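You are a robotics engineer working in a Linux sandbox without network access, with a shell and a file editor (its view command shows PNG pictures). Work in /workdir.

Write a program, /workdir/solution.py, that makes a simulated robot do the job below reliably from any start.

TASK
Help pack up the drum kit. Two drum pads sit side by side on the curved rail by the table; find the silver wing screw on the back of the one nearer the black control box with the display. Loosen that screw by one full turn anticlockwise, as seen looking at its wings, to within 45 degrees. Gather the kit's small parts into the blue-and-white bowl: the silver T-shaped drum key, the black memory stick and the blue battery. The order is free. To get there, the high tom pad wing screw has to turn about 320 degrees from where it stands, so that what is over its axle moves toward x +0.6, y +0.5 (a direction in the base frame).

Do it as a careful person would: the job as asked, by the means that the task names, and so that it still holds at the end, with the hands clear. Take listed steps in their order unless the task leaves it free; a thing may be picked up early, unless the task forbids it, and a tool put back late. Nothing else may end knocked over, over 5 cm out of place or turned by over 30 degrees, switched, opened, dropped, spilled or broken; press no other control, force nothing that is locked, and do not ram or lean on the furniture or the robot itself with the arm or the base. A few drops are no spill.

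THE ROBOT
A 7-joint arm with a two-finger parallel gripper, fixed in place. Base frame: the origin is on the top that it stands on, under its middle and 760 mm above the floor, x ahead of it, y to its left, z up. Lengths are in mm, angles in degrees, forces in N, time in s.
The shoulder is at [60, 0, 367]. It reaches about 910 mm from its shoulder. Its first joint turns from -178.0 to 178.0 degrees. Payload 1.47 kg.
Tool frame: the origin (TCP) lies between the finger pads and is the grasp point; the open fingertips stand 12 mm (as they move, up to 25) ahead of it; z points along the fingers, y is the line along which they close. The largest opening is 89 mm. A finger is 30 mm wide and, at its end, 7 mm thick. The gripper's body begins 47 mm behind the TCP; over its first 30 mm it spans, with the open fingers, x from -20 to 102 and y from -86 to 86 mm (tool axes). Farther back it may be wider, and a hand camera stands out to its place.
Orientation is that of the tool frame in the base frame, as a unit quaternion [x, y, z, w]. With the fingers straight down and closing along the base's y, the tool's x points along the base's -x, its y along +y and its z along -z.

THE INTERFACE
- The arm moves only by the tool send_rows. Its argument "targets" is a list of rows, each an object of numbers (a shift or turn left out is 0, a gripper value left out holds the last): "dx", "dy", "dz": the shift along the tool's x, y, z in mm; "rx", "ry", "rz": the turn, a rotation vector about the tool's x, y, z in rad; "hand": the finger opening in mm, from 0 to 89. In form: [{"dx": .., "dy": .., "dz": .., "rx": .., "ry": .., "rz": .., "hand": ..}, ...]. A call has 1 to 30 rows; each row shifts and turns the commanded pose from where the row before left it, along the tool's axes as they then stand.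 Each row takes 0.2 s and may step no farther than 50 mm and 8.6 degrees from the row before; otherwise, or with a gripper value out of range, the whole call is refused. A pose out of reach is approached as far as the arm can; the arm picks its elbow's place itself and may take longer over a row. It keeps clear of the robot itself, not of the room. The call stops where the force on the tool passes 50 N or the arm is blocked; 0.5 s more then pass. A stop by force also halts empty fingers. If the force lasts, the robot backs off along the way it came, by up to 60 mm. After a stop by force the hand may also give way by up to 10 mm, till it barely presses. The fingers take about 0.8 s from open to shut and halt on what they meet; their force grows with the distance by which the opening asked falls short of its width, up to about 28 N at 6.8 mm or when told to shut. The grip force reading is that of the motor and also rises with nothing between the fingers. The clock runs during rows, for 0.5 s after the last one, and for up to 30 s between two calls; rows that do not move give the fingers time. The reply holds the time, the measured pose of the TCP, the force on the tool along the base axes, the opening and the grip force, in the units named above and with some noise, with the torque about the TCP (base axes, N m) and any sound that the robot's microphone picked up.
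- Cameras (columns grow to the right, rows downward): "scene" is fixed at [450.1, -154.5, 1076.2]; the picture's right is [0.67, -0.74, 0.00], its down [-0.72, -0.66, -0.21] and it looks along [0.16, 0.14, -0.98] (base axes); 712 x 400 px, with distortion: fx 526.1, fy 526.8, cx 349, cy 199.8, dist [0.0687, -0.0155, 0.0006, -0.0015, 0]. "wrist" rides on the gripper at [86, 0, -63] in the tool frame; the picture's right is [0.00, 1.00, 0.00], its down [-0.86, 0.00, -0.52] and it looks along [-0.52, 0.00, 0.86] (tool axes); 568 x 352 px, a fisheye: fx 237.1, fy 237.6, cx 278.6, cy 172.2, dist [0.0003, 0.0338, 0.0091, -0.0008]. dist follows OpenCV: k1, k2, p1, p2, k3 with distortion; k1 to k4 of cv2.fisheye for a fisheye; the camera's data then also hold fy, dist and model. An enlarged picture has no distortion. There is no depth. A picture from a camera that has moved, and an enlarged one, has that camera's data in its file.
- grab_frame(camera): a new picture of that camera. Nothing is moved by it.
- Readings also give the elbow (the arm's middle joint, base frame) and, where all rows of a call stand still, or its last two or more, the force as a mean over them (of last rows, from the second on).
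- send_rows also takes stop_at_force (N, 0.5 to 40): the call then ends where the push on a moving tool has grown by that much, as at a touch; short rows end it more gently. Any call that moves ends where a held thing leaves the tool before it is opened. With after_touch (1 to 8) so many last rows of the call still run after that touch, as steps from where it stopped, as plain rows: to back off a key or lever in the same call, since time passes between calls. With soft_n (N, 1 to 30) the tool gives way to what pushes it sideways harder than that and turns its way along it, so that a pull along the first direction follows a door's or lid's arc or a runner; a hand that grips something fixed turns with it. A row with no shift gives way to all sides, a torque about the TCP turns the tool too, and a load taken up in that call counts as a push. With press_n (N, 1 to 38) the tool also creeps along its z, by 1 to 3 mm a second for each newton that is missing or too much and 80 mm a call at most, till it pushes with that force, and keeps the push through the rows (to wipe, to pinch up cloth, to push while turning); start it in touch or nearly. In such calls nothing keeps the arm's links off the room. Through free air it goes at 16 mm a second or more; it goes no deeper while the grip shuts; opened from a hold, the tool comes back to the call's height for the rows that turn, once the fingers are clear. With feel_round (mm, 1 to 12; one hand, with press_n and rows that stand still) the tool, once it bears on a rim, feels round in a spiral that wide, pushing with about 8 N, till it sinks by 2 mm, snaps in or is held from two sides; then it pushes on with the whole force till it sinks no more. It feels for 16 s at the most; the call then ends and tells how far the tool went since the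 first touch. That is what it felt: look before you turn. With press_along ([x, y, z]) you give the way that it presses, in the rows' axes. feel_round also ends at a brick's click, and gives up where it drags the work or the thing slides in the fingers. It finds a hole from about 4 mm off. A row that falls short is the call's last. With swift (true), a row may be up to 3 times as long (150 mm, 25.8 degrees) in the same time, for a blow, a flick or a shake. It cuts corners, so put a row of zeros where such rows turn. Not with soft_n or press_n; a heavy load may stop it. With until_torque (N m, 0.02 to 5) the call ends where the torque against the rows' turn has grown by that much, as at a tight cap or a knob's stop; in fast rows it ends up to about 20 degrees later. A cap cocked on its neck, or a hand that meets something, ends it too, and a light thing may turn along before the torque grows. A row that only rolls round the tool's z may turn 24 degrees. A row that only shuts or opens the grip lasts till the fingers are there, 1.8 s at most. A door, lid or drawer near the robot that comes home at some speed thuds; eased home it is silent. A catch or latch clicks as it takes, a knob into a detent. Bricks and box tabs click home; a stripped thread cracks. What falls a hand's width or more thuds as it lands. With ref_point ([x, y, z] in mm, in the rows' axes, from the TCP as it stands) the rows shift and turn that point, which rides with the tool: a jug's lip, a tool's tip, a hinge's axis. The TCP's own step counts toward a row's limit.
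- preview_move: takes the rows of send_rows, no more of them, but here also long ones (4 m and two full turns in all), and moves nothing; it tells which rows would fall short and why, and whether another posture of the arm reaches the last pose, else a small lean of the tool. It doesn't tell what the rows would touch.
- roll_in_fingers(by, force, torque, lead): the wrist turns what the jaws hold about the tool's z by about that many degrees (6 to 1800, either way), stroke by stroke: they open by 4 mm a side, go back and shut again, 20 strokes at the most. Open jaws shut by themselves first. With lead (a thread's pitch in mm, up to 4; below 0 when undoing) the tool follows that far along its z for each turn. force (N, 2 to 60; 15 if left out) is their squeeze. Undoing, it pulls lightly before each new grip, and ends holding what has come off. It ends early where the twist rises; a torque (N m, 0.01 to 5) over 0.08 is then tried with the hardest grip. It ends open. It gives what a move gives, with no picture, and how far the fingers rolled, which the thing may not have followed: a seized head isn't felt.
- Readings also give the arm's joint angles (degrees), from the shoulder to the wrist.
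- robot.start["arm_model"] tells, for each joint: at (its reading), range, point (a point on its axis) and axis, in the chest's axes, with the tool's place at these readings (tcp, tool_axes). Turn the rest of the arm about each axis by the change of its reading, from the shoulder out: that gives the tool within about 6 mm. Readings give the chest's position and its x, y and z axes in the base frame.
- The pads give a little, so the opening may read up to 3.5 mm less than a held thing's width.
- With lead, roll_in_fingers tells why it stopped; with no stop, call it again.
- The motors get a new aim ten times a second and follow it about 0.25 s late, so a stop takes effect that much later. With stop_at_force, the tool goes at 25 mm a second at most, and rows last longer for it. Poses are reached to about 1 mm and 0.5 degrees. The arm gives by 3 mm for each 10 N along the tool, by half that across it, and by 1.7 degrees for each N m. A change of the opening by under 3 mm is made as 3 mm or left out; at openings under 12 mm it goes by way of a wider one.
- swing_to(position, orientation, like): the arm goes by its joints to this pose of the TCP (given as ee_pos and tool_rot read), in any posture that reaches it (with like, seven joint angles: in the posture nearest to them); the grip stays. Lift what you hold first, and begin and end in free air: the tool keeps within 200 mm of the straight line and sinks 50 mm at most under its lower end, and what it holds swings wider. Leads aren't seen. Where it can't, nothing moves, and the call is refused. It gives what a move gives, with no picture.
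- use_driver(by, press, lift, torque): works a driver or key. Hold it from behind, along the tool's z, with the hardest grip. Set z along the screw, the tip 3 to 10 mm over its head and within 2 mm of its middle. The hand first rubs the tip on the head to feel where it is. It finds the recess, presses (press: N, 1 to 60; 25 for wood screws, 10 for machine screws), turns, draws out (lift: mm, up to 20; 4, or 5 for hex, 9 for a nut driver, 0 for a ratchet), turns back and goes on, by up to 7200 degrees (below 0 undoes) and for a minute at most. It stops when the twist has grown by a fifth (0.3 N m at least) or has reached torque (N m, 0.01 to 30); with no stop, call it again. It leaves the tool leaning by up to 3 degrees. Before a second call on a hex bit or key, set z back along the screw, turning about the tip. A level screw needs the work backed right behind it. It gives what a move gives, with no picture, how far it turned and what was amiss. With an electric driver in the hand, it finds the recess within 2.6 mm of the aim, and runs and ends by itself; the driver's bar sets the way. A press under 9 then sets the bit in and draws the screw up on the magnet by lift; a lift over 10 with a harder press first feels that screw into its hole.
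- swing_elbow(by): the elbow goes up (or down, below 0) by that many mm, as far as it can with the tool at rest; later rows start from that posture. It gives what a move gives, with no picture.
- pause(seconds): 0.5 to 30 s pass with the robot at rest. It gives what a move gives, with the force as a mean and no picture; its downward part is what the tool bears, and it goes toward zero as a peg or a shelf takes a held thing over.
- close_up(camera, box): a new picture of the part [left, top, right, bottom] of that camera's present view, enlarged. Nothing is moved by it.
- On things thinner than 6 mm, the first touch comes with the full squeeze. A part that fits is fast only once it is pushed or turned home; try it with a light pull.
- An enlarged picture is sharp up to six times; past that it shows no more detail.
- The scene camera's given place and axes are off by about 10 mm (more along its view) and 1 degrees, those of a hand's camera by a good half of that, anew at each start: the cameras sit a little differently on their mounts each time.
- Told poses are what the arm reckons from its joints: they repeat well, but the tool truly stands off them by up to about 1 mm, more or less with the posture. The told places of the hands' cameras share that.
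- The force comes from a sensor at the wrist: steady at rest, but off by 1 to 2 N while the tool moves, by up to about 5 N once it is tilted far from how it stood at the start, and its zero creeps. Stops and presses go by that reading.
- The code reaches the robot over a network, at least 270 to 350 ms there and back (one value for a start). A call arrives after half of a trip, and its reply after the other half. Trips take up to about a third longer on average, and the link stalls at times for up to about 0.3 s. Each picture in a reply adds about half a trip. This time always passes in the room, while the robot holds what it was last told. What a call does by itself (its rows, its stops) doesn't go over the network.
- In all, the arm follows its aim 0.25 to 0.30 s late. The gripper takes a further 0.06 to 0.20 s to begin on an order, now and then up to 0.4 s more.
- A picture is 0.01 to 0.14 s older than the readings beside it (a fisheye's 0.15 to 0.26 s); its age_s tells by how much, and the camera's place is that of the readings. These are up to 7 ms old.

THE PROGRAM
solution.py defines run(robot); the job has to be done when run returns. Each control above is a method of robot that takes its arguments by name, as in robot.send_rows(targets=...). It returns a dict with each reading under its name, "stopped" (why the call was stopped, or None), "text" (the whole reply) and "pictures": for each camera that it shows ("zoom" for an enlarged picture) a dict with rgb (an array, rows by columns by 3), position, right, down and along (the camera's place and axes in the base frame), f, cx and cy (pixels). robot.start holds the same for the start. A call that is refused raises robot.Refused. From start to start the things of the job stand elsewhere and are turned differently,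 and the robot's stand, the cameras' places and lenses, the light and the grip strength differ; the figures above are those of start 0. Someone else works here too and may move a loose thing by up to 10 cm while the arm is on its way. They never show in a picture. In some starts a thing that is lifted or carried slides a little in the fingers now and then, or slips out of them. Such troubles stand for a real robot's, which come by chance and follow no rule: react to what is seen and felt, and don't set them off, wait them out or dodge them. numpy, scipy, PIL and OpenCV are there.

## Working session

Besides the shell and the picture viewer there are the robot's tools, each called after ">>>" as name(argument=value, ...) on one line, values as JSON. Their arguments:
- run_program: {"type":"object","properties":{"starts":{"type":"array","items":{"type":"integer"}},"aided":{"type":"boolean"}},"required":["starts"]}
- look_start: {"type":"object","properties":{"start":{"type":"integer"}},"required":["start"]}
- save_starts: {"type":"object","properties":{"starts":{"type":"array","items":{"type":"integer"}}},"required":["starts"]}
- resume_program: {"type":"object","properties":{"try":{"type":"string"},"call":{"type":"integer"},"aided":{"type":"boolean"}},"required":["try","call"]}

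Start 0 reads:
time_s: 0.0
ee_pos: [342.5, -311.8, 440.1]
tool_rot: [-0.001, 1.0, 0.0, 0.0]
force: [0.0, 0.0, 0.0]
wrist_torque: [0.0, 0.0, 0.0]
finger_gap: 88.8
grasp_force: 0.2
joint angles: [-46.3, -11.3, -1.3, 110.4, -0.3, 80.8, 132.3]
elbow: [54.9, 3.0, 665.1]
chest position: [0.0, 0.0, 366.8]
chest axes: [[1.0, 0.0, 0.0], [0.0, 1.0, 0.0], [0.0, 0.0, 1.0]]
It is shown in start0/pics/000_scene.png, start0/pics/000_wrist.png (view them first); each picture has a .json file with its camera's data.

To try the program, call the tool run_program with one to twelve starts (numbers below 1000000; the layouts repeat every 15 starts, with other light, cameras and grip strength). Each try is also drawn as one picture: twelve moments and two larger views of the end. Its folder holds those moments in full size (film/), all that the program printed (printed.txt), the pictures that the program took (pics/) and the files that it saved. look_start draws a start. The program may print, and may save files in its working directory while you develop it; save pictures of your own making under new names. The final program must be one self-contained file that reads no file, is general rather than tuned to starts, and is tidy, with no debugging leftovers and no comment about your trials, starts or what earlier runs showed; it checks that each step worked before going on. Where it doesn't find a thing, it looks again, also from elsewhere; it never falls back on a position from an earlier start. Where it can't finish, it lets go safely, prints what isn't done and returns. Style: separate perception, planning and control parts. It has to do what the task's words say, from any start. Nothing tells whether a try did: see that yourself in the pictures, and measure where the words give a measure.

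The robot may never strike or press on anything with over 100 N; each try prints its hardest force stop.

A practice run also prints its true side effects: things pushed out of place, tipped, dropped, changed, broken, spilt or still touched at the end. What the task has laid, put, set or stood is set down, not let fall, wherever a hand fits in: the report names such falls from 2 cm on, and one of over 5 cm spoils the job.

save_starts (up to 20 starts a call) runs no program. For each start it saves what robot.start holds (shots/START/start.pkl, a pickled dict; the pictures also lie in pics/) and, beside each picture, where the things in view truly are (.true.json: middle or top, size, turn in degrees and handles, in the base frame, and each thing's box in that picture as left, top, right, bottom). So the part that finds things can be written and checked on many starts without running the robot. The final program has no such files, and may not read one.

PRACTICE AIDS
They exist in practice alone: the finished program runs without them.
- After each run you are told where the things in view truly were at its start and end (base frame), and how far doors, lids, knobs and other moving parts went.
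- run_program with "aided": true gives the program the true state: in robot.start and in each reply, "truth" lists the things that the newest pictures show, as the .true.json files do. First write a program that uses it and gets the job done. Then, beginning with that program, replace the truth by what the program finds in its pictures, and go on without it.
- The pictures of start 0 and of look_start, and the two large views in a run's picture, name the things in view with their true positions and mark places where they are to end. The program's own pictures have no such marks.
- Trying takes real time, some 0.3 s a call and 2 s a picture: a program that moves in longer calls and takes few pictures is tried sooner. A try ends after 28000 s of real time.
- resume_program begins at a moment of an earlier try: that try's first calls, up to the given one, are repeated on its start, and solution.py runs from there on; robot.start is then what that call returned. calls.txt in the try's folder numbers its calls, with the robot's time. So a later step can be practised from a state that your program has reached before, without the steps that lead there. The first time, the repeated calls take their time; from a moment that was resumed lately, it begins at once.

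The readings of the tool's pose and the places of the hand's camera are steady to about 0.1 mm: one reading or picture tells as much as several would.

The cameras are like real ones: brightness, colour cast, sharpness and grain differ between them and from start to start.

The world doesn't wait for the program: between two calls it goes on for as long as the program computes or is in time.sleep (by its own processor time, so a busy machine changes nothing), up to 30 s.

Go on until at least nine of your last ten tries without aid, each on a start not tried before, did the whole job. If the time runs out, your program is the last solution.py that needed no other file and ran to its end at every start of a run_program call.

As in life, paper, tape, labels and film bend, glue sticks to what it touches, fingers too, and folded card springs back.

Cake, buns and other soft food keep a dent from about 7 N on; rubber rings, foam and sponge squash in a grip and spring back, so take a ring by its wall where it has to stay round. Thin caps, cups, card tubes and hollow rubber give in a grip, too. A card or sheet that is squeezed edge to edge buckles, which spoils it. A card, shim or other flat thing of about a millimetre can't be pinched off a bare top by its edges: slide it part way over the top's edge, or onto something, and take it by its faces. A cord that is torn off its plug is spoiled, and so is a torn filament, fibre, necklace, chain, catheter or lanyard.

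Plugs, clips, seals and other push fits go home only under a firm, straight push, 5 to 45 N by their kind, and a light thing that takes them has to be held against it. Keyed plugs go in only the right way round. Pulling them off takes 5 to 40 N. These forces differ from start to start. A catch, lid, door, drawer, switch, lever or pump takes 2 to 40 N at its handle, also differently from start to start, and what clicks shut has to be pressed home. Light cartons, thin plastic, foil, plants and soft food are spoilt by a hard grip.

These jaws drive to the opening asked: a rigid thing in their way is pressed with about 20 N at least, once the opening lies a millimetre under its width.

```bash
cd /workdir; ls -laR . | head -50; cat start0/pics/*.json; nproc; python3 -c "import cv2,scipy,numpy;print(cv2.__version__,scipy.__version__,numpy.__version__)"
```

```text
.:
total 16
drwxr-xr-x  4 agent agent 4096 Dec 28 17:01 .
drwxr-xr-x 22 root  root  4096 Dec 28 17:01 ..
drwxr-xr-x  2 agent agent 4096 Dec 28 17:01 pics
drwxr-xr-x  3 agent agent 4096 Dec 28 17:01 start0

./pics:
total 8
drwxr-xr-x 2 agent agent 4096 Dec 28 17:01 .
drwxr-xr-x 4 agent agent 4096 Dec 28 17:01 ..

./start0:
total 12
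drwxr-xr-x 3 agent agent 4096 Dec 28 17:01 .
drwxr-xr-x 4 agent agent 4096 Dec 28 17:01 ..
drwxr-xr-x 2 agent agent 4096 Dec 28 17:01 pics

./start0/pics:
total 796
drwxr-xr-x 2 agent agent   4096 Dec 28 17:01 .
drwxr-xr-x 3 agent agent   4096 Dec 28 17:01 ..
-rw-r--r-- 1 agent agent    276 Jan  1  1970 000_scene.json
-rw-r--r-- 1 agent agent 504876 Jan  1  1970 000_scene.png
-rw-r--r-- 1 agent agent    266 Jan  1  1970 000_wrist.json
-rw-r--r-- 1 agent agent 289904 Jan  1  1970 000_wrist.png
{"position": [450.1, -154.5, 1076.2], "right": [0.6714, -0.7411, 0.0], "down": [-0.7243, -0.6562, -0.2117], "along": [0.1569, 0.1422, -0.9773], "f": 526.1, "cx": 349.0, "cy": 199.8, "fy": 526.8, "dist": [0.0687, -0.0155, 0.0006, -0.0015, 0], "model": "radial", "age_s": 0.039}{"position": [256.4, -312.5, 503.0], "right": [-0.0025, 1.0, 0.0], "down": [0.8563, 0.0022, 0.5166], "along": [0.5166, 0.0013, -0.8563], "f": 237.1, "cx": 278.6, "cy": 172.2, "fy": 237.6, "dist": [0.0003, 0.0338, 0.0091, -0.0008], "model": "fisheye", "age_s": 0.193}2
4.12.0 1.16.1 2.3.5
```

View /workdir/start0/pics/000_scene.png

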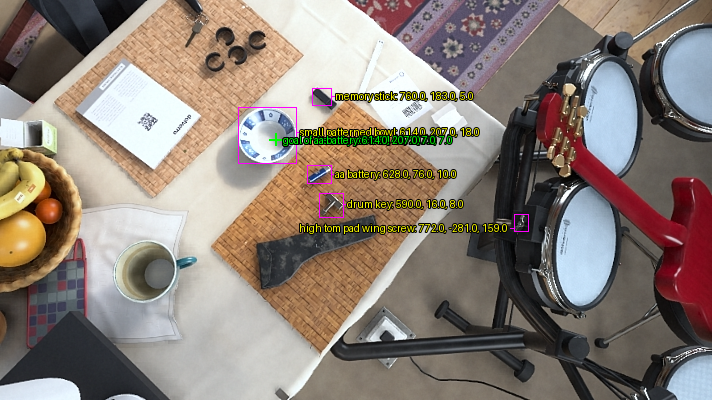

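View /workdir/start0/pics/000_wrist.png

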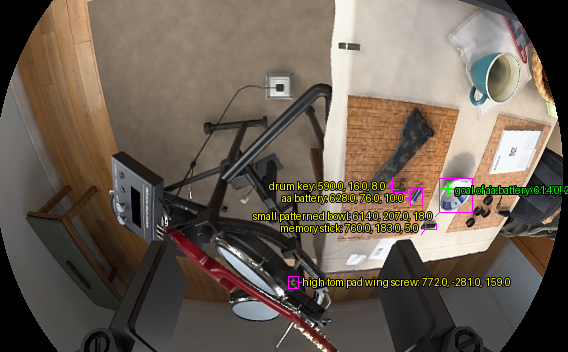

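>>> save_starts(starts=[0,1,2,3,4,5,6,7,8,9,10,11,12,13,14,15,16,17,18,19])

```text
shots/0: start.pkl, pics/000_scene.true.json, pics/000_wrist.true.json
shots/1: start.pkl, pics/000_scene.true.json, pics/000_wrist.true.json
shots/2: start.pkl, pics/000_scene.true.json, pics/000_wrist.true.json
shots/3: start.pkl, pics/000_scene.true.json, pics/000_wrist.true.json
shots/4: start.pkl, pics/000_scene.true.json, pics/000_wrist.true.json
shots/5: start.pkl, pics/000_scene.true.json, pics/000_wrist.true.json
shots/6: start.pkl, pics/000_scene.true.json, pics/000_wrist.true.json
shots/7: start.pkl, pics/000_scene.true.json, pics/000_wrist.true.json
shots/8: start.pkl, pics/000_scene.true.json, pics/000_wrist.true.json
shots/9: start.pkl, pics/000_scene.true.json, pics/000_wrist.true.json
shots/10: start.pkl, pics/000_scene.true.json, pics/000_wrist.true.json
shots/11: start.pkl, pics/000_scene.true.json, pics/000_wrist.true.json
shots/12: start.pkl, pics/000_scene.true.json, pics/000_wrist.true.json
shots/13: start.pkl, pics/000_scene.true.json, pics/000_wrist.true.json
shots/14: start.pkl, pics/000_scene.true.json, pics/000_wrist.true.json
shots/15: start.pkl, pics/000_scene.true.json, pics/000_wrist.true.json
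shots/16: start.pkl, pics/000_scene.true.json, pics/000_wrist.true.json
shots/17: start.pkl, pics/000_scene.true.json, pics/000_wrist.true.json
shots/18: start.pkl, pics/000_scene.true.json, pics/000_wrist.true.json
shots/19: start.pkl, pics/000_scene.true.json, pics/000_wrist.true.json
```

```bash
cd /workdir; ls -R shots/0; cat shots/0/pics/*.true.json; python3 -c "
import pickle
d=pickle.load(open('shots/0/start.pkl','rb'))
for k,v in d.items():
    if k=='pictures':
        for c,p in v.items(): print(c,{a:(b if a!='rgb' else b.shape) for a,b in p.items()})
    else: print(k,v)
"; pip list 2>/dev/null; free -g; which gcc g++
```

```text
shots/0:
pics
start.pkl

shots/0/pics:
000_scene.json
000_scene.png
000_scene.true.json
000_wrist.json
000_wrist.png
000_wrist.true.json
{"time_s": 0.0, "things": [{"name": "high tom pad wing screw", "centre": [772.0, -281.0, 159.0], "handles": [[770.0, -278.0, 162.0]], "moves": "turns", "axis": [0.46, -0.62, -0.63], "pivot": [777.0, -287.0, 152.0], "now": -40.0, "shut_open": [-1080.0, 375.0], "box": [514, 214, 528, 231]}, {"name": "drum key", "centre": [590.0, 16.0, 8.0], "size": [42.0, 46.0, 10.0], "yaw": 89.0, "tilt": 1, "foot_top_z": [2.0, 13.0], "box": [319, 193, 343, 217]}, {"name": "small patterned bowl", "centre": [614.0, 207.0, 18.0], "size": [120.0, 117.0, 36.0], "yaw": 12.0, "tilt": 0, "foot_top_z": [0.0, 36.0], "box": [238, 107, 296, 163]}, {"name": "memory stick", "centre": [760.0, 183.0, 5.0], "size": [18.0, 9.0, 53.0], "yaw": 0.0, "tilt": 90, "foot_top_z": [0.0, 9.0], "box": [312, 88, 331, 105]}, {"name": "aa battery", "centre": [628.0, 76.0, 10.0], "size": [50.0, 14.0, 15.0], "yaw": 165.0, "tilt": 0, "foot_top_z": [3.0, 17.0], "box": [307, 165, 331, 183]}]}{"time_s": 0.0, "things": [{"name": "high tom pad wing screw",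 "centre": [772.0, -281.0, 159.0], "handles": [[770.0, -278.0, 162.0]], "moves": "turns", "axis": [0.46, -0.62, -0.63], "pivot": [777.0, -287.0, 152.0], "now": -40.0, "shut_open": [-1080.0, 375.0], "box": [288, 276, 298, 288]}, {"name": "drum key", "centre": [590.0, 16.0, 8.0], "size": [42.0, 46.0, 10.0], "yaw": 89.0, "tilt": 1, "foot_top_z": [2.0, 13.0], "box": [392, 177, 407, 192]}, {"name": "small patterned bowl", "centre": [614.0, 207.0, 18.0], "size": [120.0, 117.0, 36.0], "yaw": 12.0, "tilt": 0, "foot_top_z": [0.0, 36.0], "box": [439, 178, 472, 212]}, {"name": "memory stick", "centre": [760.0, 183.0, 5.0], "size": [18.0, 9.0, 53.0], "yaw": 0.0, "tilt": 90, "foot_top_z": [0.0, 9.0], "box": [425, 223, 436, 229]}, {"name": "aa battery", "centre": [628.0, 76.0, 10.0], "size": [50.0, 14.0, 15.0], "yaw": 165.0, "tilt": 0, "foot_top_z": [3.0, 17.0], "box": [410, 188, 422, 205]}]}stopped None
text time_s: 0.0
ee_pos: [342.5, -311.8, 440.1]
tool_rot: [-0.001, 1.0, 0.0, 0.0]
force: [0.0, 0.0, 0.0]
wrist_torque: [0.0, 0.0, 0.0]
finger_gap: 88.8
grasp_force: 0.2
joint angles: [-46.3, -11.3, -1.3, 110.4, -0.3, 80.8, 132.3]
elbow: [54.9, 3.0, 665.1]
chest position: [0.0, 0.0, 366.8]
chest axes: [[1.0, 0.0, 0.0], [0.0, 1.0, 0.0], [0.0, 0.0, 1.0]]
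time_s 0.0
ee_pos [342.5, -311.8, 440.1]
tool_rot [-0.001, 1.0, 0.0, 0.0]
force [0.0, 0.0, 0.0]
wrist_torque [0.0, 0.0, 0.0]
finger_gap 88.8
grasp_force 0.2
joint angles [-46.3, -11.3, -1.3, 110.4, -0.3, 80.8, 132.3]
elbow [54.9, 3.0, 665.1]
chest position [0.0, 0.0, 366.8]
chest axes [[1.0, 0.0, 0.0], [0.0, 1.0, 0.0], [0.0, 0.0, 1.0]]
scene {'position': array([ 450.1, -154.5, 1076.2]), 'right': array([ 0.6714, -0.7411,  0.    ]), 'down': array([-0.7243, -0.6562, -0.2117]), 'along': array([ 0.1569,  0.1422, -0.9773]), 'f': 526.1, 'cx': 349.0, 'cy': 199.8, 'fy': 526.8, 'dist': array([ 0.0687, -0.0155,  0.0006, -0.0015,  0.    ]), 'model': 'radial', 'age_s': 0.039, 'rgb': (400, 712, 3)}
wrist {'position': array([ 256.4, -312.5,  503. ]), 'right': array([-0.0025,  1.    ,  0.    ]), 'down': array([0.8563, 0.0022, 0.5166]), 'along': array([ 0.5166,  0.0013, -0.8563]), 'f': 237.1, 'cx': 278.6, 'cy': 172.2, 'fy': 237.6, 'dist': array([ 0.0003,  0.0338,  0.0091, -0.0008]), 'model': 'fisheye', 'age_s': 0.193, 'rgb': (352, 568, 3)}
arm_model {'at': [-46.3, -11.29, -1.33, 110.42, -0.3, 80.84, 132.32], 'range': [[-175.0, 175.0], [-116.0, 118.0], [-175.0, 175.0], [-3.0, 181.0], [-175.0, 175.0], [-95.0, 178.0], [-175.0, 175.0]], 'point': [[60.0, 0.0, 0.0], [60.0, 0.0, 0.0], [20.4, 41.5, 287.4], [55.1, 3.4, 297.6], [291.3, -255.5, 319.8], [291.3, -255.5, 319.8], [342.6, -311.6, 222.8]], 'axis': [[0.0, 0.0, 1.0], [0.7229, 0.6909, 0.0], [-0.1352, 0.1415, 0.9807], [0.7384, 0.6743, 0.0045], [0.6663, -0.7286, -0.1587], [0.7379, 0.6749, -0.0006], [-0.0002, -0.0007, -1.0]], 'slides': [False, False, False, False, False, False, False], 'tcp': [342.6, -311.7, 73.0], 'tool_axes': [[-1.0, -0.0023, 0.0002], [-0.0023, 1.0, -0.0007], [-0.0002, -0.0007, -1.0]]}
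               total        used        free      shared  buff/cache   available
Mem:               3           0           3           0           0           3
Swap:              0           0           0which: no gcc in (/usr/local/sbin:/usr/local/bin:/usr/sbin:/usr/bin:/sbin:/bin)
which: no g++ in (/usr/local/sbin:/usr/local/bin:/usr/sbin:/usr/bin:/sbin:/bin)
```

```bash
cd /workdir; mkdir -p v; python3 -c "
import cv2,numpy as np
for k in range(4):
    ims=[cv2.imread(f'shots/{s}/pics/000_scene.png') for s in range(k*4,k*4+4)]
    for s,i in enumerate(ims): cv2.putText(i,str(k*4+s),(10,30),0,1,(0,255,0),2)
    cv2.imwrite(f'v/m{k}.png',np.vstack([np.hstack(ims[:2]),np.hstack(ims[2:])]))
"
```

```text
(no output)
```

```bash
cd /workdir; python3 -c "
import pickle,json
for s in range(15):
    T={}
    for c in ['scene','wrist']:
      for t in json.load(open(f'shots/{s}/pics/000_{c}.true.json'))['things']: T[t['name']]=t
    o=str(s)
    for n in ['high tom pad wing screw','drum key','aa battery','memory stick','small patterned bowl']:
        t=T.get(n)
        o+=' | '+(' '.join(str(int(x)) for x in t['centre'])+' y'+str(t.get('yaw',t.get('now'))) if t else '-')
    print(o)
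"
```

```text
0 | 772 -281 159 y-40.0 | 590 16 8 y89.0 | 628 76 10 y165.0 | 760 183 5 y0.0 | 614 207 18 y12.0
1 | 722 -231 159 y-40.0 | 497 135 8 y-48.0 | 526 65 10 y178.0 | 710 233 5 y0.0 | 564 257 18 y12.0
2 | 722 -231 159 y-40.0 | 697 112 8 y52.0 | 622 50 10 y155.0 | 710 233 5 y0.0 | 490 248 18 y-101.0
3 | 772 -281 159 y-40.0 | 720 87 8 y-7.0 | 520 90 10 y143.0 | 760 183 5 y0.0 | 575 200 18 y-90.0
4 | 772 -231 159 y-40.0 | 769 154 8 y13.0 | 675 74 10 y35.0 | 760 233 5 y0.0 | 614 257 18 y12.0
5 | 722 -231 159 y-40.0 | 704 28 8 y30.0 | 457 151 10 y74.0 | 710 233 5 y0.0 | 564 257 18 y12.0
6 | 772 -231 159 y-40.0 | 720 50 8 y-10.0 | 669 136 10 y-5.0 | 760 233 5 y0.0 | 651 269 18 y-92.0
7 | 722 -231 159 y-40.0 | 520 95 8 y-83.0 | 612 -28 10 y-38.0 | 710 233 5 y0.0 | 564 257 18 y12.0
8 | 722 -281 159 y-40.0 | 574 79 8 y62.0 | 666 -17 10 y-6.0 | 710 183 5 y0.0 | 530 217 18 y-175.0
9 | 722 -231 159 y-40.0 | 644 27 8 y161.0 | 488 96 10 y177.0 | 710 233 5 y0.0 | 457 252 18 y-74.0
10 | 772 -231 159 y-40.0 | 768 11 8 y-6.0 | 718 90 10 y-71.0 | 760 233 5 y0.0 | 538 250 18 y-151.0
11 | 722 -231 159 y-40.0 | 544 119 8 y98.0 | 634 75 10 y23.0 | 710 233 5 y0.0 | 564 257 18 y12.0
12 | 772 -231 159 y-40.0 | 530 92 8 y-110.0 | 591 95 10 y80.0 | 760 233 5 y0.0 | 485 255 18 y3.0
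13 | 772 -231 159 y-40.0 | 736 74 8 y-141.0 | 568 140 10 y-31.0 | 760 233 5 y0.0 | 614 257 18 y12.0
14 | 772 -231 159 y-40.0 | 628 68 8 y97.0 | 693 106 10 y126.0 | 760 233 5 y0.0 | 614 257 18 y12.0
```

View /workdir/v/m0.png

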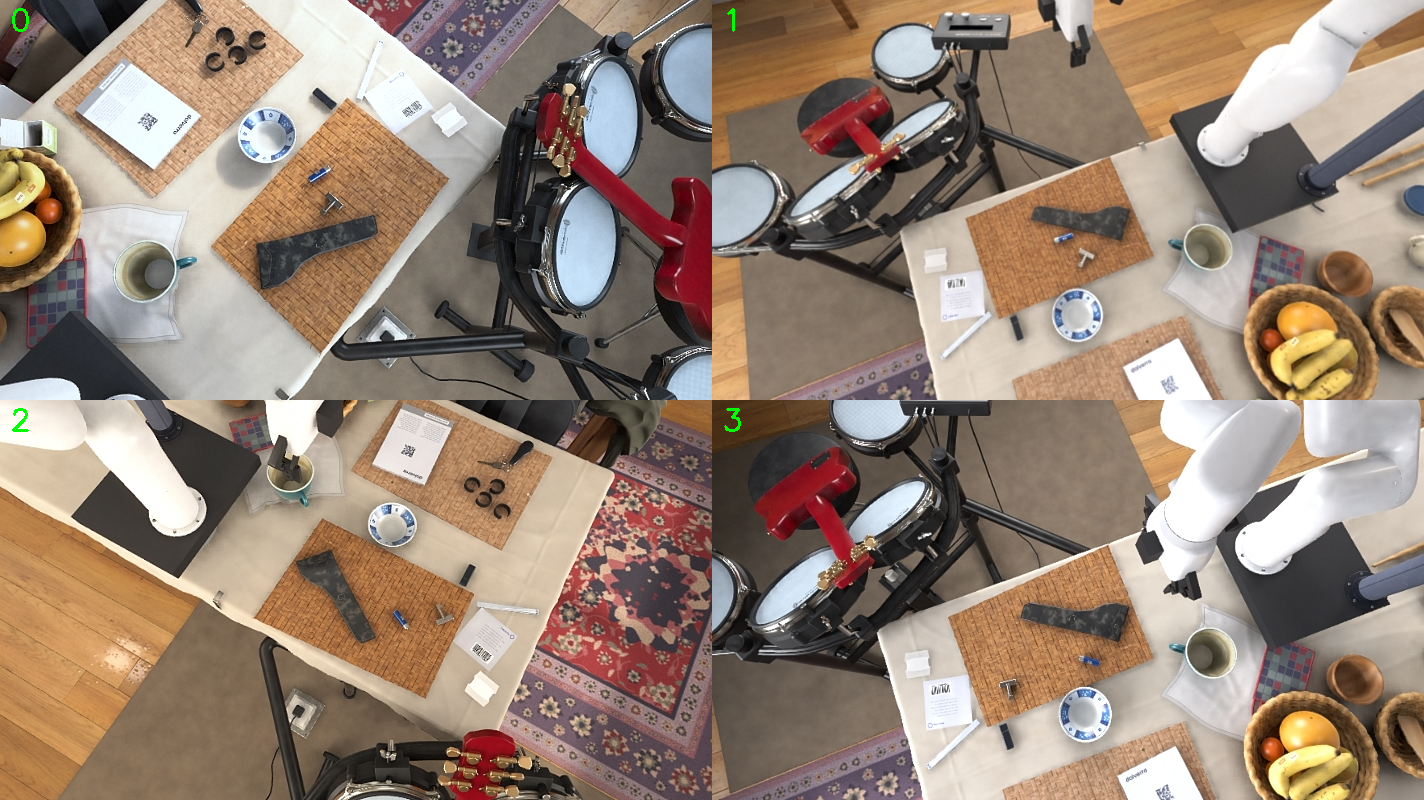

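View /workdir/v/m1.png

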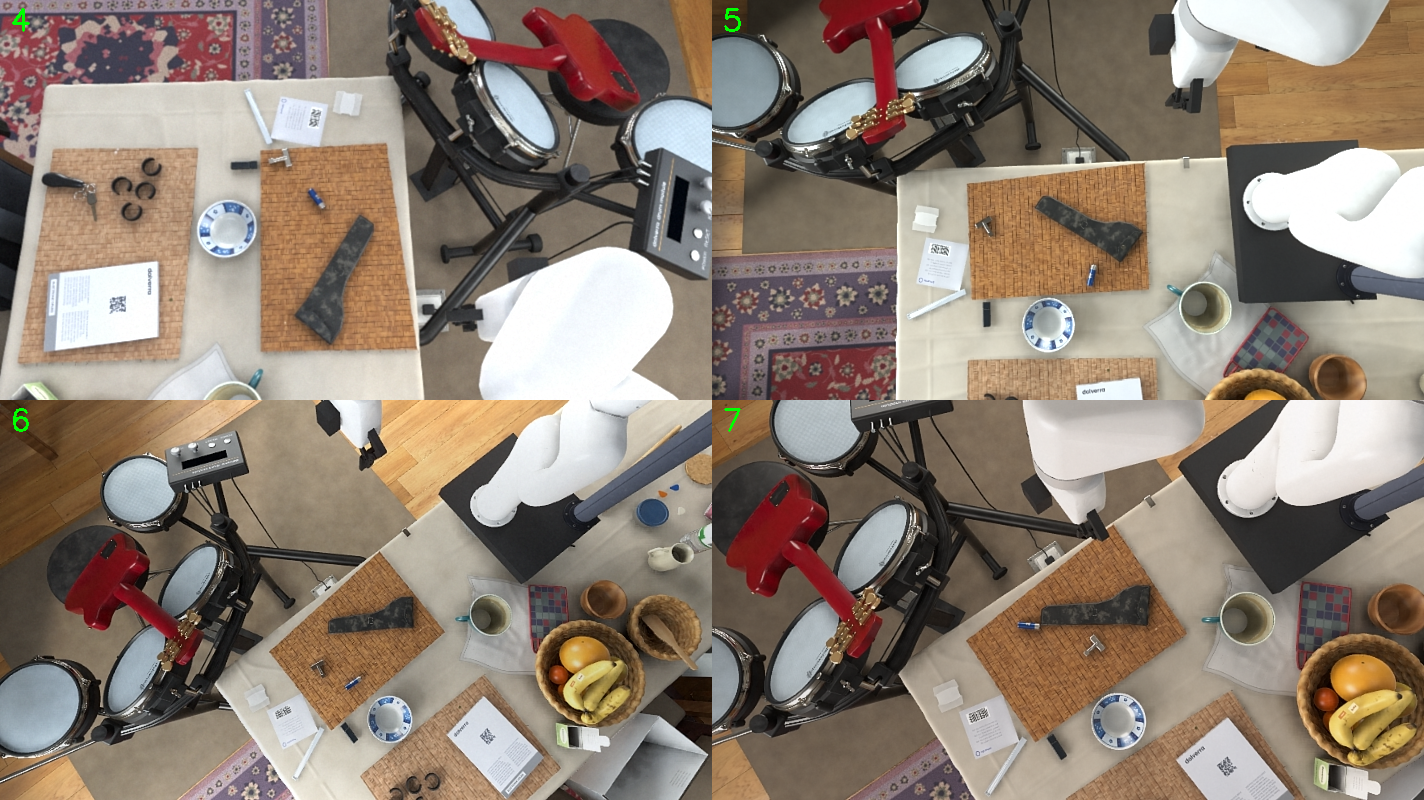

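View /workdir/v/m2.png

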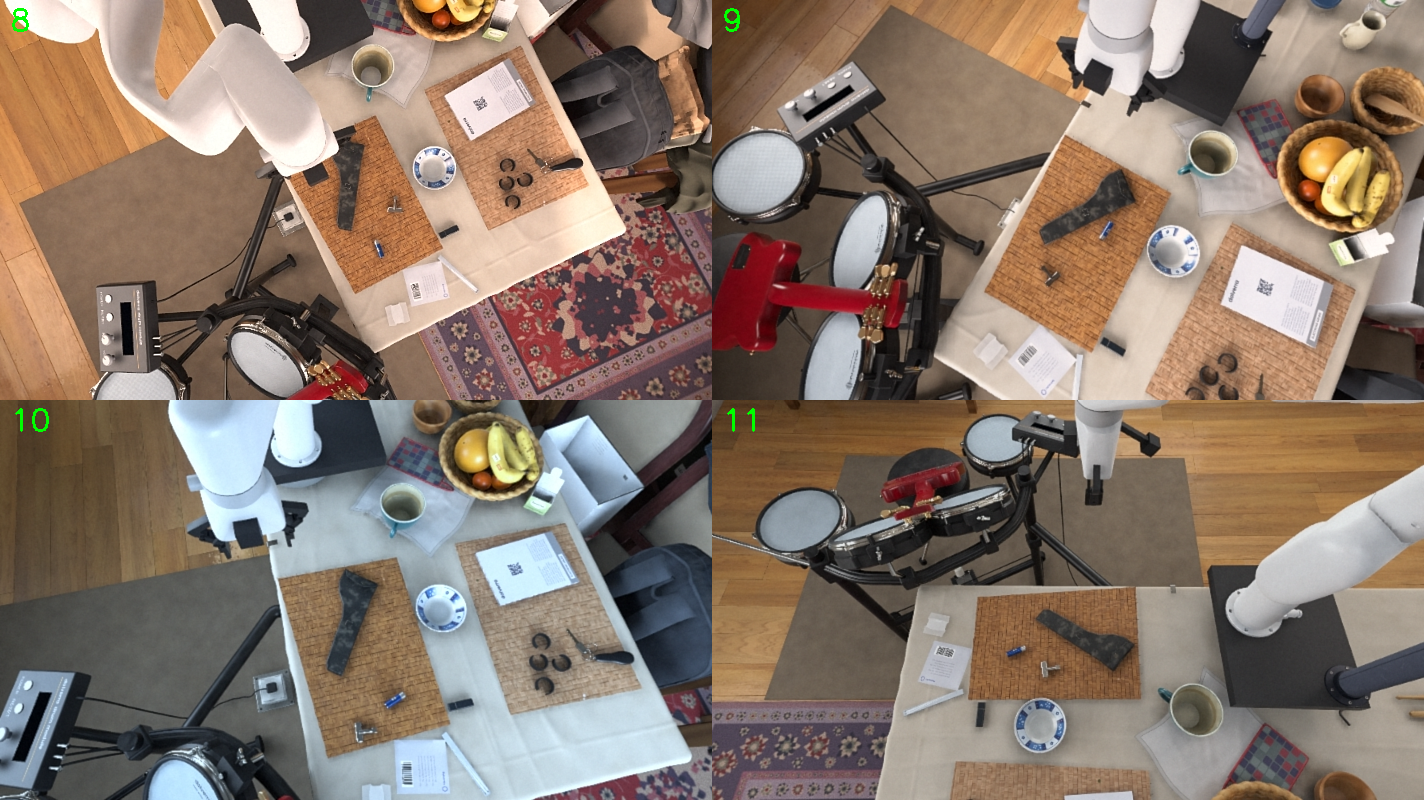

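```bash
cd /workdir; mkdir -p dev; cat > dev/base.py <<'EOF'
import numpy as np, cv2, pickle, json
from scipy.spatial.transform import Rotation as Rot
def unit(v):
    v=np.asarray(v,float); return v/np.linalg.norm(v)
def frame(z,xh):
    z=unit(z); x=unit(np.asarray(xh,float)-z*np.dot(xh,z)); return np.column_stack([x,np.cross(z,x),z])
class Arm:
    def __init__(s,robot):
        s.r=robot; s.last=robot.start
    @property
    def p(s): return np.array(s.last['ee_pos'],float)
    @property
    def R(s): return Rot.from_quat(s.last['tool_rot']).as_matrix()
    def rows(s,p,R,step=45,turn=8,hand=None):
        p0,R0=s.p,s.R
        rv=Rot.from_matrix(R0.T@R).as_rotvec()
        n=int(max(1,np.ceil(np.linalg.norm(p-p0)/step),np.ceil(np.degrees(np.linalg.norm(rv))/turn)))
        out=[]
        for i in range(n):
            Ri=R0@Rot.from_rotvec(rv*i/n).as_matrix()
            d=Ri.T@(p-p0)/n
            r=dict(dx=d[0],dy=d[1],dz=d[2],rx=rv[0]/n,ry=rv[1]/n,rz=rv[2]/n)
            if hand is not None: r['hand']=hand
            out.append({k:float(v) for k,v in r.items()})
        return out
    def go(s,p,R,step=45,turn=8,hand=None,**kw):
        rows=s.rows(np.asarray(p,float),R,step,turn,hand)
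        for i in range(0,len(rows),30):
            s.last=s.r.send_rows(targets=rows[i:i+30],**kw)
            if s.last['stopped']: print('STOP',s.last['stopped']); break
        print('go',np.round(p,1),'err',np.round(s.p-p,1),round(np.degrees(Rot.from_matrix(s.R.T@R).magnitude()),2),s.last['joint angles'],s.last['force'],s.last['time_s'],list(s.last['pictures']))
        return s.last
def truth(rep,name):
    t=rep['truth']
    if isinstance(t,dict): t=t['things']
    return [x for x in t if x['name']==name][0]
EOF
cat > dev/e1.py <<'EOF'
def run(robot):
    a=Arm(robot)
    print(type(robot.start['truth']))
    sc=truth(robot.start,'high tom pad wing screw')
    c=np.array(sc['centre']); ax=unit(sc['axis'])
    down=frame([0,0,-1],[-1,0,0])
    a.go([520,80,330],down)
    print(a.last['text'])
    f=robot.grab_frame(camera='wrist')
    print(f['text'][:600]); print(f.keys())
    z=robot.close_up(camera='wrist',box=[140,60,420,234])
    print(z['text'][:600]); print({k:(v if k!='rgb' else v.shape) for k,v in z['pictures']['zoom'].items()})
    a.go([600,80,180],down)
    robot.grab_frame(camera='wrist')
    robot.close_up(camera='wrist',box=[140,60,420,234])
    a.go([560,-100,330],down)
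    R=frame(ax,[-1,0,0])
    a.go(c-ax*200,R)
    robot.grab_frame(camera='wrist')
    robot.close_up(camera='wrist',box=[140,60,420,234])
    a.go(c-ax*110,R)
    robot.grab_frame(camera='wrist')
    robot.close_up(camera='wrist',box=[180,100,380,224])
    z=robot.close_up(camera='wrist',box=[240,120,320,180])
    print({k:(v if k!='rgb' else v.shape) for k,v in z['pictures']['zoom'].items()})
    robot.grab_frame(camera='scene')
EOF
cat dev/base.py dev/e1.py > solution.py
```

```text
(no output)
```

>>> run_program(starts=[0], aided=true)

```text
start 0: the program ran to its end; ended at 15 s after 15 calls; force stops 0; side effects: none; picture: runs/002_start0/film.png
truly, at the start (base frame, mm): high tom pad wing screw middle [772.0, -281.0, 159.0], turned to -40.0 degrees (shut -1080.0, open 375.0); drum key middle [590.0, 16.0, 8.0], turned 89.0 degrees; small patterned bowl middle [614.0, 207.0, 18.0], turned 12.0 degrees; memory stick middle [760.0, 183.0, 5.0], turned 0.0 degrees; aa battery middle [628.0, 76.0, 10.0], turned 165.0 degrees
truly, at the end (base frame, mm): high tom pad wing screw middle [772.0, -281.0, 159.0], turned to -40.0 degrees (shut -1080.0, open 375.0); small patterned bowl middle [614.0, 207.0, 18.0], turned 12.0 degrees; memory stick middle [760.0, 183.0, 5.0], turned 0.0 degrees; aa battery middle [628.0, 76.0, 10.0], turned 165.0 degrees; d string tuning peg middle [840.0, -226.0, 295.0], turned to -0.0 degrees (shut 0.0, open 360.0); a string tuning peg middle [851.0, -246.0, 268.0], turned to -0.0 degrees (shut 0.0, open 360.0); high tom pad sensitivity knob middle [791.0, -315.0, 156.0], turned to 135.0 degrees (shut 0.0, open 270.0); low e string tuning peg middle [858.0, -268.0, 241.0], turned to -0.0 degrees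 (shut 0.0, open 360.0); high tom pad tension screw middle [740.0, -368.0, 144.0], turned to 0.0 degrees (shut 0.0, open 360.0); high tom pad tension screw middle [880.0, -303.0, 150.0], turned to 0.0 degrees (shut 0.0, open 360.0); b string tuning peg middle [946.0, -206.0, 270.0], turned to -0.0 degrees (shut 0.0, open 360.0); g string tuning peg middle [939.0, -185.0, 296.0], turned to -0.0 degrees (shut 0.0, open 360.0); high e string tuning peg middle [957.0, -227.0, 241.0], turned to -0.0 degrees (shut 0.0, open 360.0); pouch leather middle [608.0, -70.0, 6.0], turned to -0.0 degrees (shut -70.0, open 70.0); mid tom pad wing screw middle [1001.0, -164.0, 176.0], turned to 0.0 degrees (shut -1080.0, open 375.0); mid tom pad sensitivity knob middle [1025.0, -197.0, 181.0], turned to 135.0 degrees (shut 0.0, open 270.0)
truly, parts that move: high tom pad wing screw turns from -1080 (shut) to 375 (open) degrees: -40 at the start, -40 to -40 on the way, -40 at the end; pouch flap turns from 0 (shut) to 150 (open) degrees: 22 at the start, 22 to 22 on the way, 22 at the end; pouch leather turns from -70 (shut) to 70 (open) degrees: -0.1 at the start, -0.1 to -0.1 on the way, -0.1 at the end; pouch leather turns from -70 (shut) to 70 (open) degrees: -0 at the start, -0 to -0 on the way, -0 at the end; pouch leather turns from -70 (shut) to 70 (open) degrees: 0 at the start, 0 to 0 on the way, 0 at the end; pouch leather turns from -70 (shut) to 70 (open) degrees: -0 at the start, -0 to -0 on the way, -0 at the end; d string tuning peg turns from 0 (shut) to 360 (open) degrees: -0 at the start, -0 to -0 on the way, -0 at the end; a string tuning peg turns from 0 (shut) to 360 (open) degrees: -0 at the start, -0 to -0 on the way, -0 at the end
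<class 'list'>
go [520  80 330] err [0.  0.2 0. ] 0.16 [-82.3, -17.3, 85.7, 116.3, 18.9, 66.3, 175.3] [-0.2, 0.1, 0.1] 2.8 []
time_s: 2.8
ee_pos: [520.0, 80.2, 330.0]
tool_rot: [0.0, 1.0, -0.001, -0.001]
force: [-0.2, 0.1, 0.1]
wrist_torque: [-0.04, -0.04, 0.0]
finger_gap: 88.8
grasp_force: 0.1
joint angles: [-82.3, -17.3, 85.7, 116.3, 18.9, 66.3, 175.3]
elbow: [100.8, 90.2, 648.0]
joints allow a turn about the tool's z of: [30.0, -360.0]
chest position: [0.0, 0.0, 366.8]
chest axes: [[1.0, 0.0, 0.0], [0.0, 1.0, 0.0], [0.0, 0.0, 1.0]]
taken
dict_keys(['stopped', 'text', 'taken', 'truth', 'pictures'])
1.66 times; it has an f, cx and cy of its own
{'position': array([433.5,  79.4, 392.7]), 'right': array([-2.6e-03,  1.0e+00,  6.0e-04]), 'down': array([0.8557, 0.0019, 0.5173]), 'along': array([ 0.5173,  0.0018, -0.8557]), 'f': 392.8, 'cx': 280.3, 'cy': 338.4, 'age_s': 0.191, 'rgb': (568, 568, 3)}
go [600  80 180] err [ 0.5  0.3 -0.3] 0.32 [-119.8, -44.5, 118.3, 106.2, 46.1, 58.9, 158.8] [0.0, 0.0, 0.1] 5.5 []
go [ 560 -100  330] err [-1.9  0.5 -1.2] 0.38 [-122.2, -27.3, 99.2, 106.8, 28.9, 70.7, 148.0] [-0.2, 0.5, -0.1] 8.6 []
go [ 679.7 -156.6  285.4] err [-0.1 -0.7  0.1] 0.21 [-122.3, -55.2, 107.5, 115.7, 35.3, 12.9, 146.9] [-0.8, 0.6, 0.5] 11.0 []
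go [ 721.2 -212.6  228.5] err [0.4 0.1 0.9] 0.33 [-140.3, -60.7, 119.2, 103.7, 34.2, 8.3, 147.5] [-0.8, 0.7, 0.7] 13.2 []
{'position': array([ 615.3, -201.6,  241.1]), 'right': array([ 0.0012,  0.711 , -0.7032]), 'down': array([0.5236, 0.5986, 0.6063]), 'along': array([ 0.852 , -0.3689, -0.3715]), 'f': 1640.8, 'cx': 273.8, 'cy': 441.7, 'age_s': 0.188, 'rgb': (568, 568, 3)}
```

```bash
cd /workdir; ls runs/002_start0 runs/002_start0/pics; cat runs/002_start0/calls.txt | cut -c1-200; cat > dev/mont.py <<'EOF'
import sys,cv2,numpy as np
def mont(files,out,cols=3,h=None,labels=None):
    ims=[cv2.imread(f) if isinstance(f,str) else f for f in files]
    if h: ims=[cv2.resize(i,(int(i.shape[1]*h/i.shape[0]),h),interpolation=cv2.INTER_AREA) for i in ims]
    H=max(i.shape[0] for i in ims);W=max(i.shape[1] for i in ims)
    rows=(len(ims)+cols-1)//cols
    M=np.zeros((rows*H,cols*W,3),np.uint8)
    for k,i in enumerate(ims):
        if i.ndim==2: i=cv2.cvtColor(i,cv2.COLOR_GRAY2BGR)
        M[k//cols*H:k//cols*H+i.shape[0],k%cols*W:k%cols*W+i.shape[1]]=i
        if labels: cv2.putText(M,str(labels[k]),(k%cols*W+3,k//cols*H+14),0,.5,(0,255,0),1)
    cv2.imwrite(out,M)
if __name__=='__main__':
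    mont(sys.argv[3:],sys.argv[1],int(sys.argv[2]))
EOF
python3 dev/mont.py v/a.png 3 $(ls runs/002_start0/pics/*.png | tail -n +3 | head -9)
```

```text
runs/002_start0:
calls.txt
film
film.png
pics
printed.txt
solution.py

runs/002_start0/pics:
000_scene.json
000_scene.png
000_wrist.json
000_wrist.png
002_wrist.json
002_wrist.png
003_zoom.json
003_zoom.png
006_wrist.json
006_wrist.png
007_zoom.json
007_zoom.png
011_wrist.json
011_wrist.png
012_zoom.json
012_zoom.png
014_wrist.json
014_wrist.png
015_zoom.json
015_zoom.png
016_zoom.json
016_zoom.png
017_scene.json
017_scene.png
1 2.8 s send_rows
2 3.1 s grab_frame
3 3.6 s close_up
4 5.5 s send_rows
5 5.8 s grab_frame
6 6.3 s close_up
7 8.6 s send_rows
8 11.0 s send_rows
9 11.3 s grab_frame
10 11.8 s close_up
11 13.2 s send_rows
12 13.6 s grab_frame
13 14.1 s close_up
14 14.6 s close_up
15 15.1 s grab_frame
```

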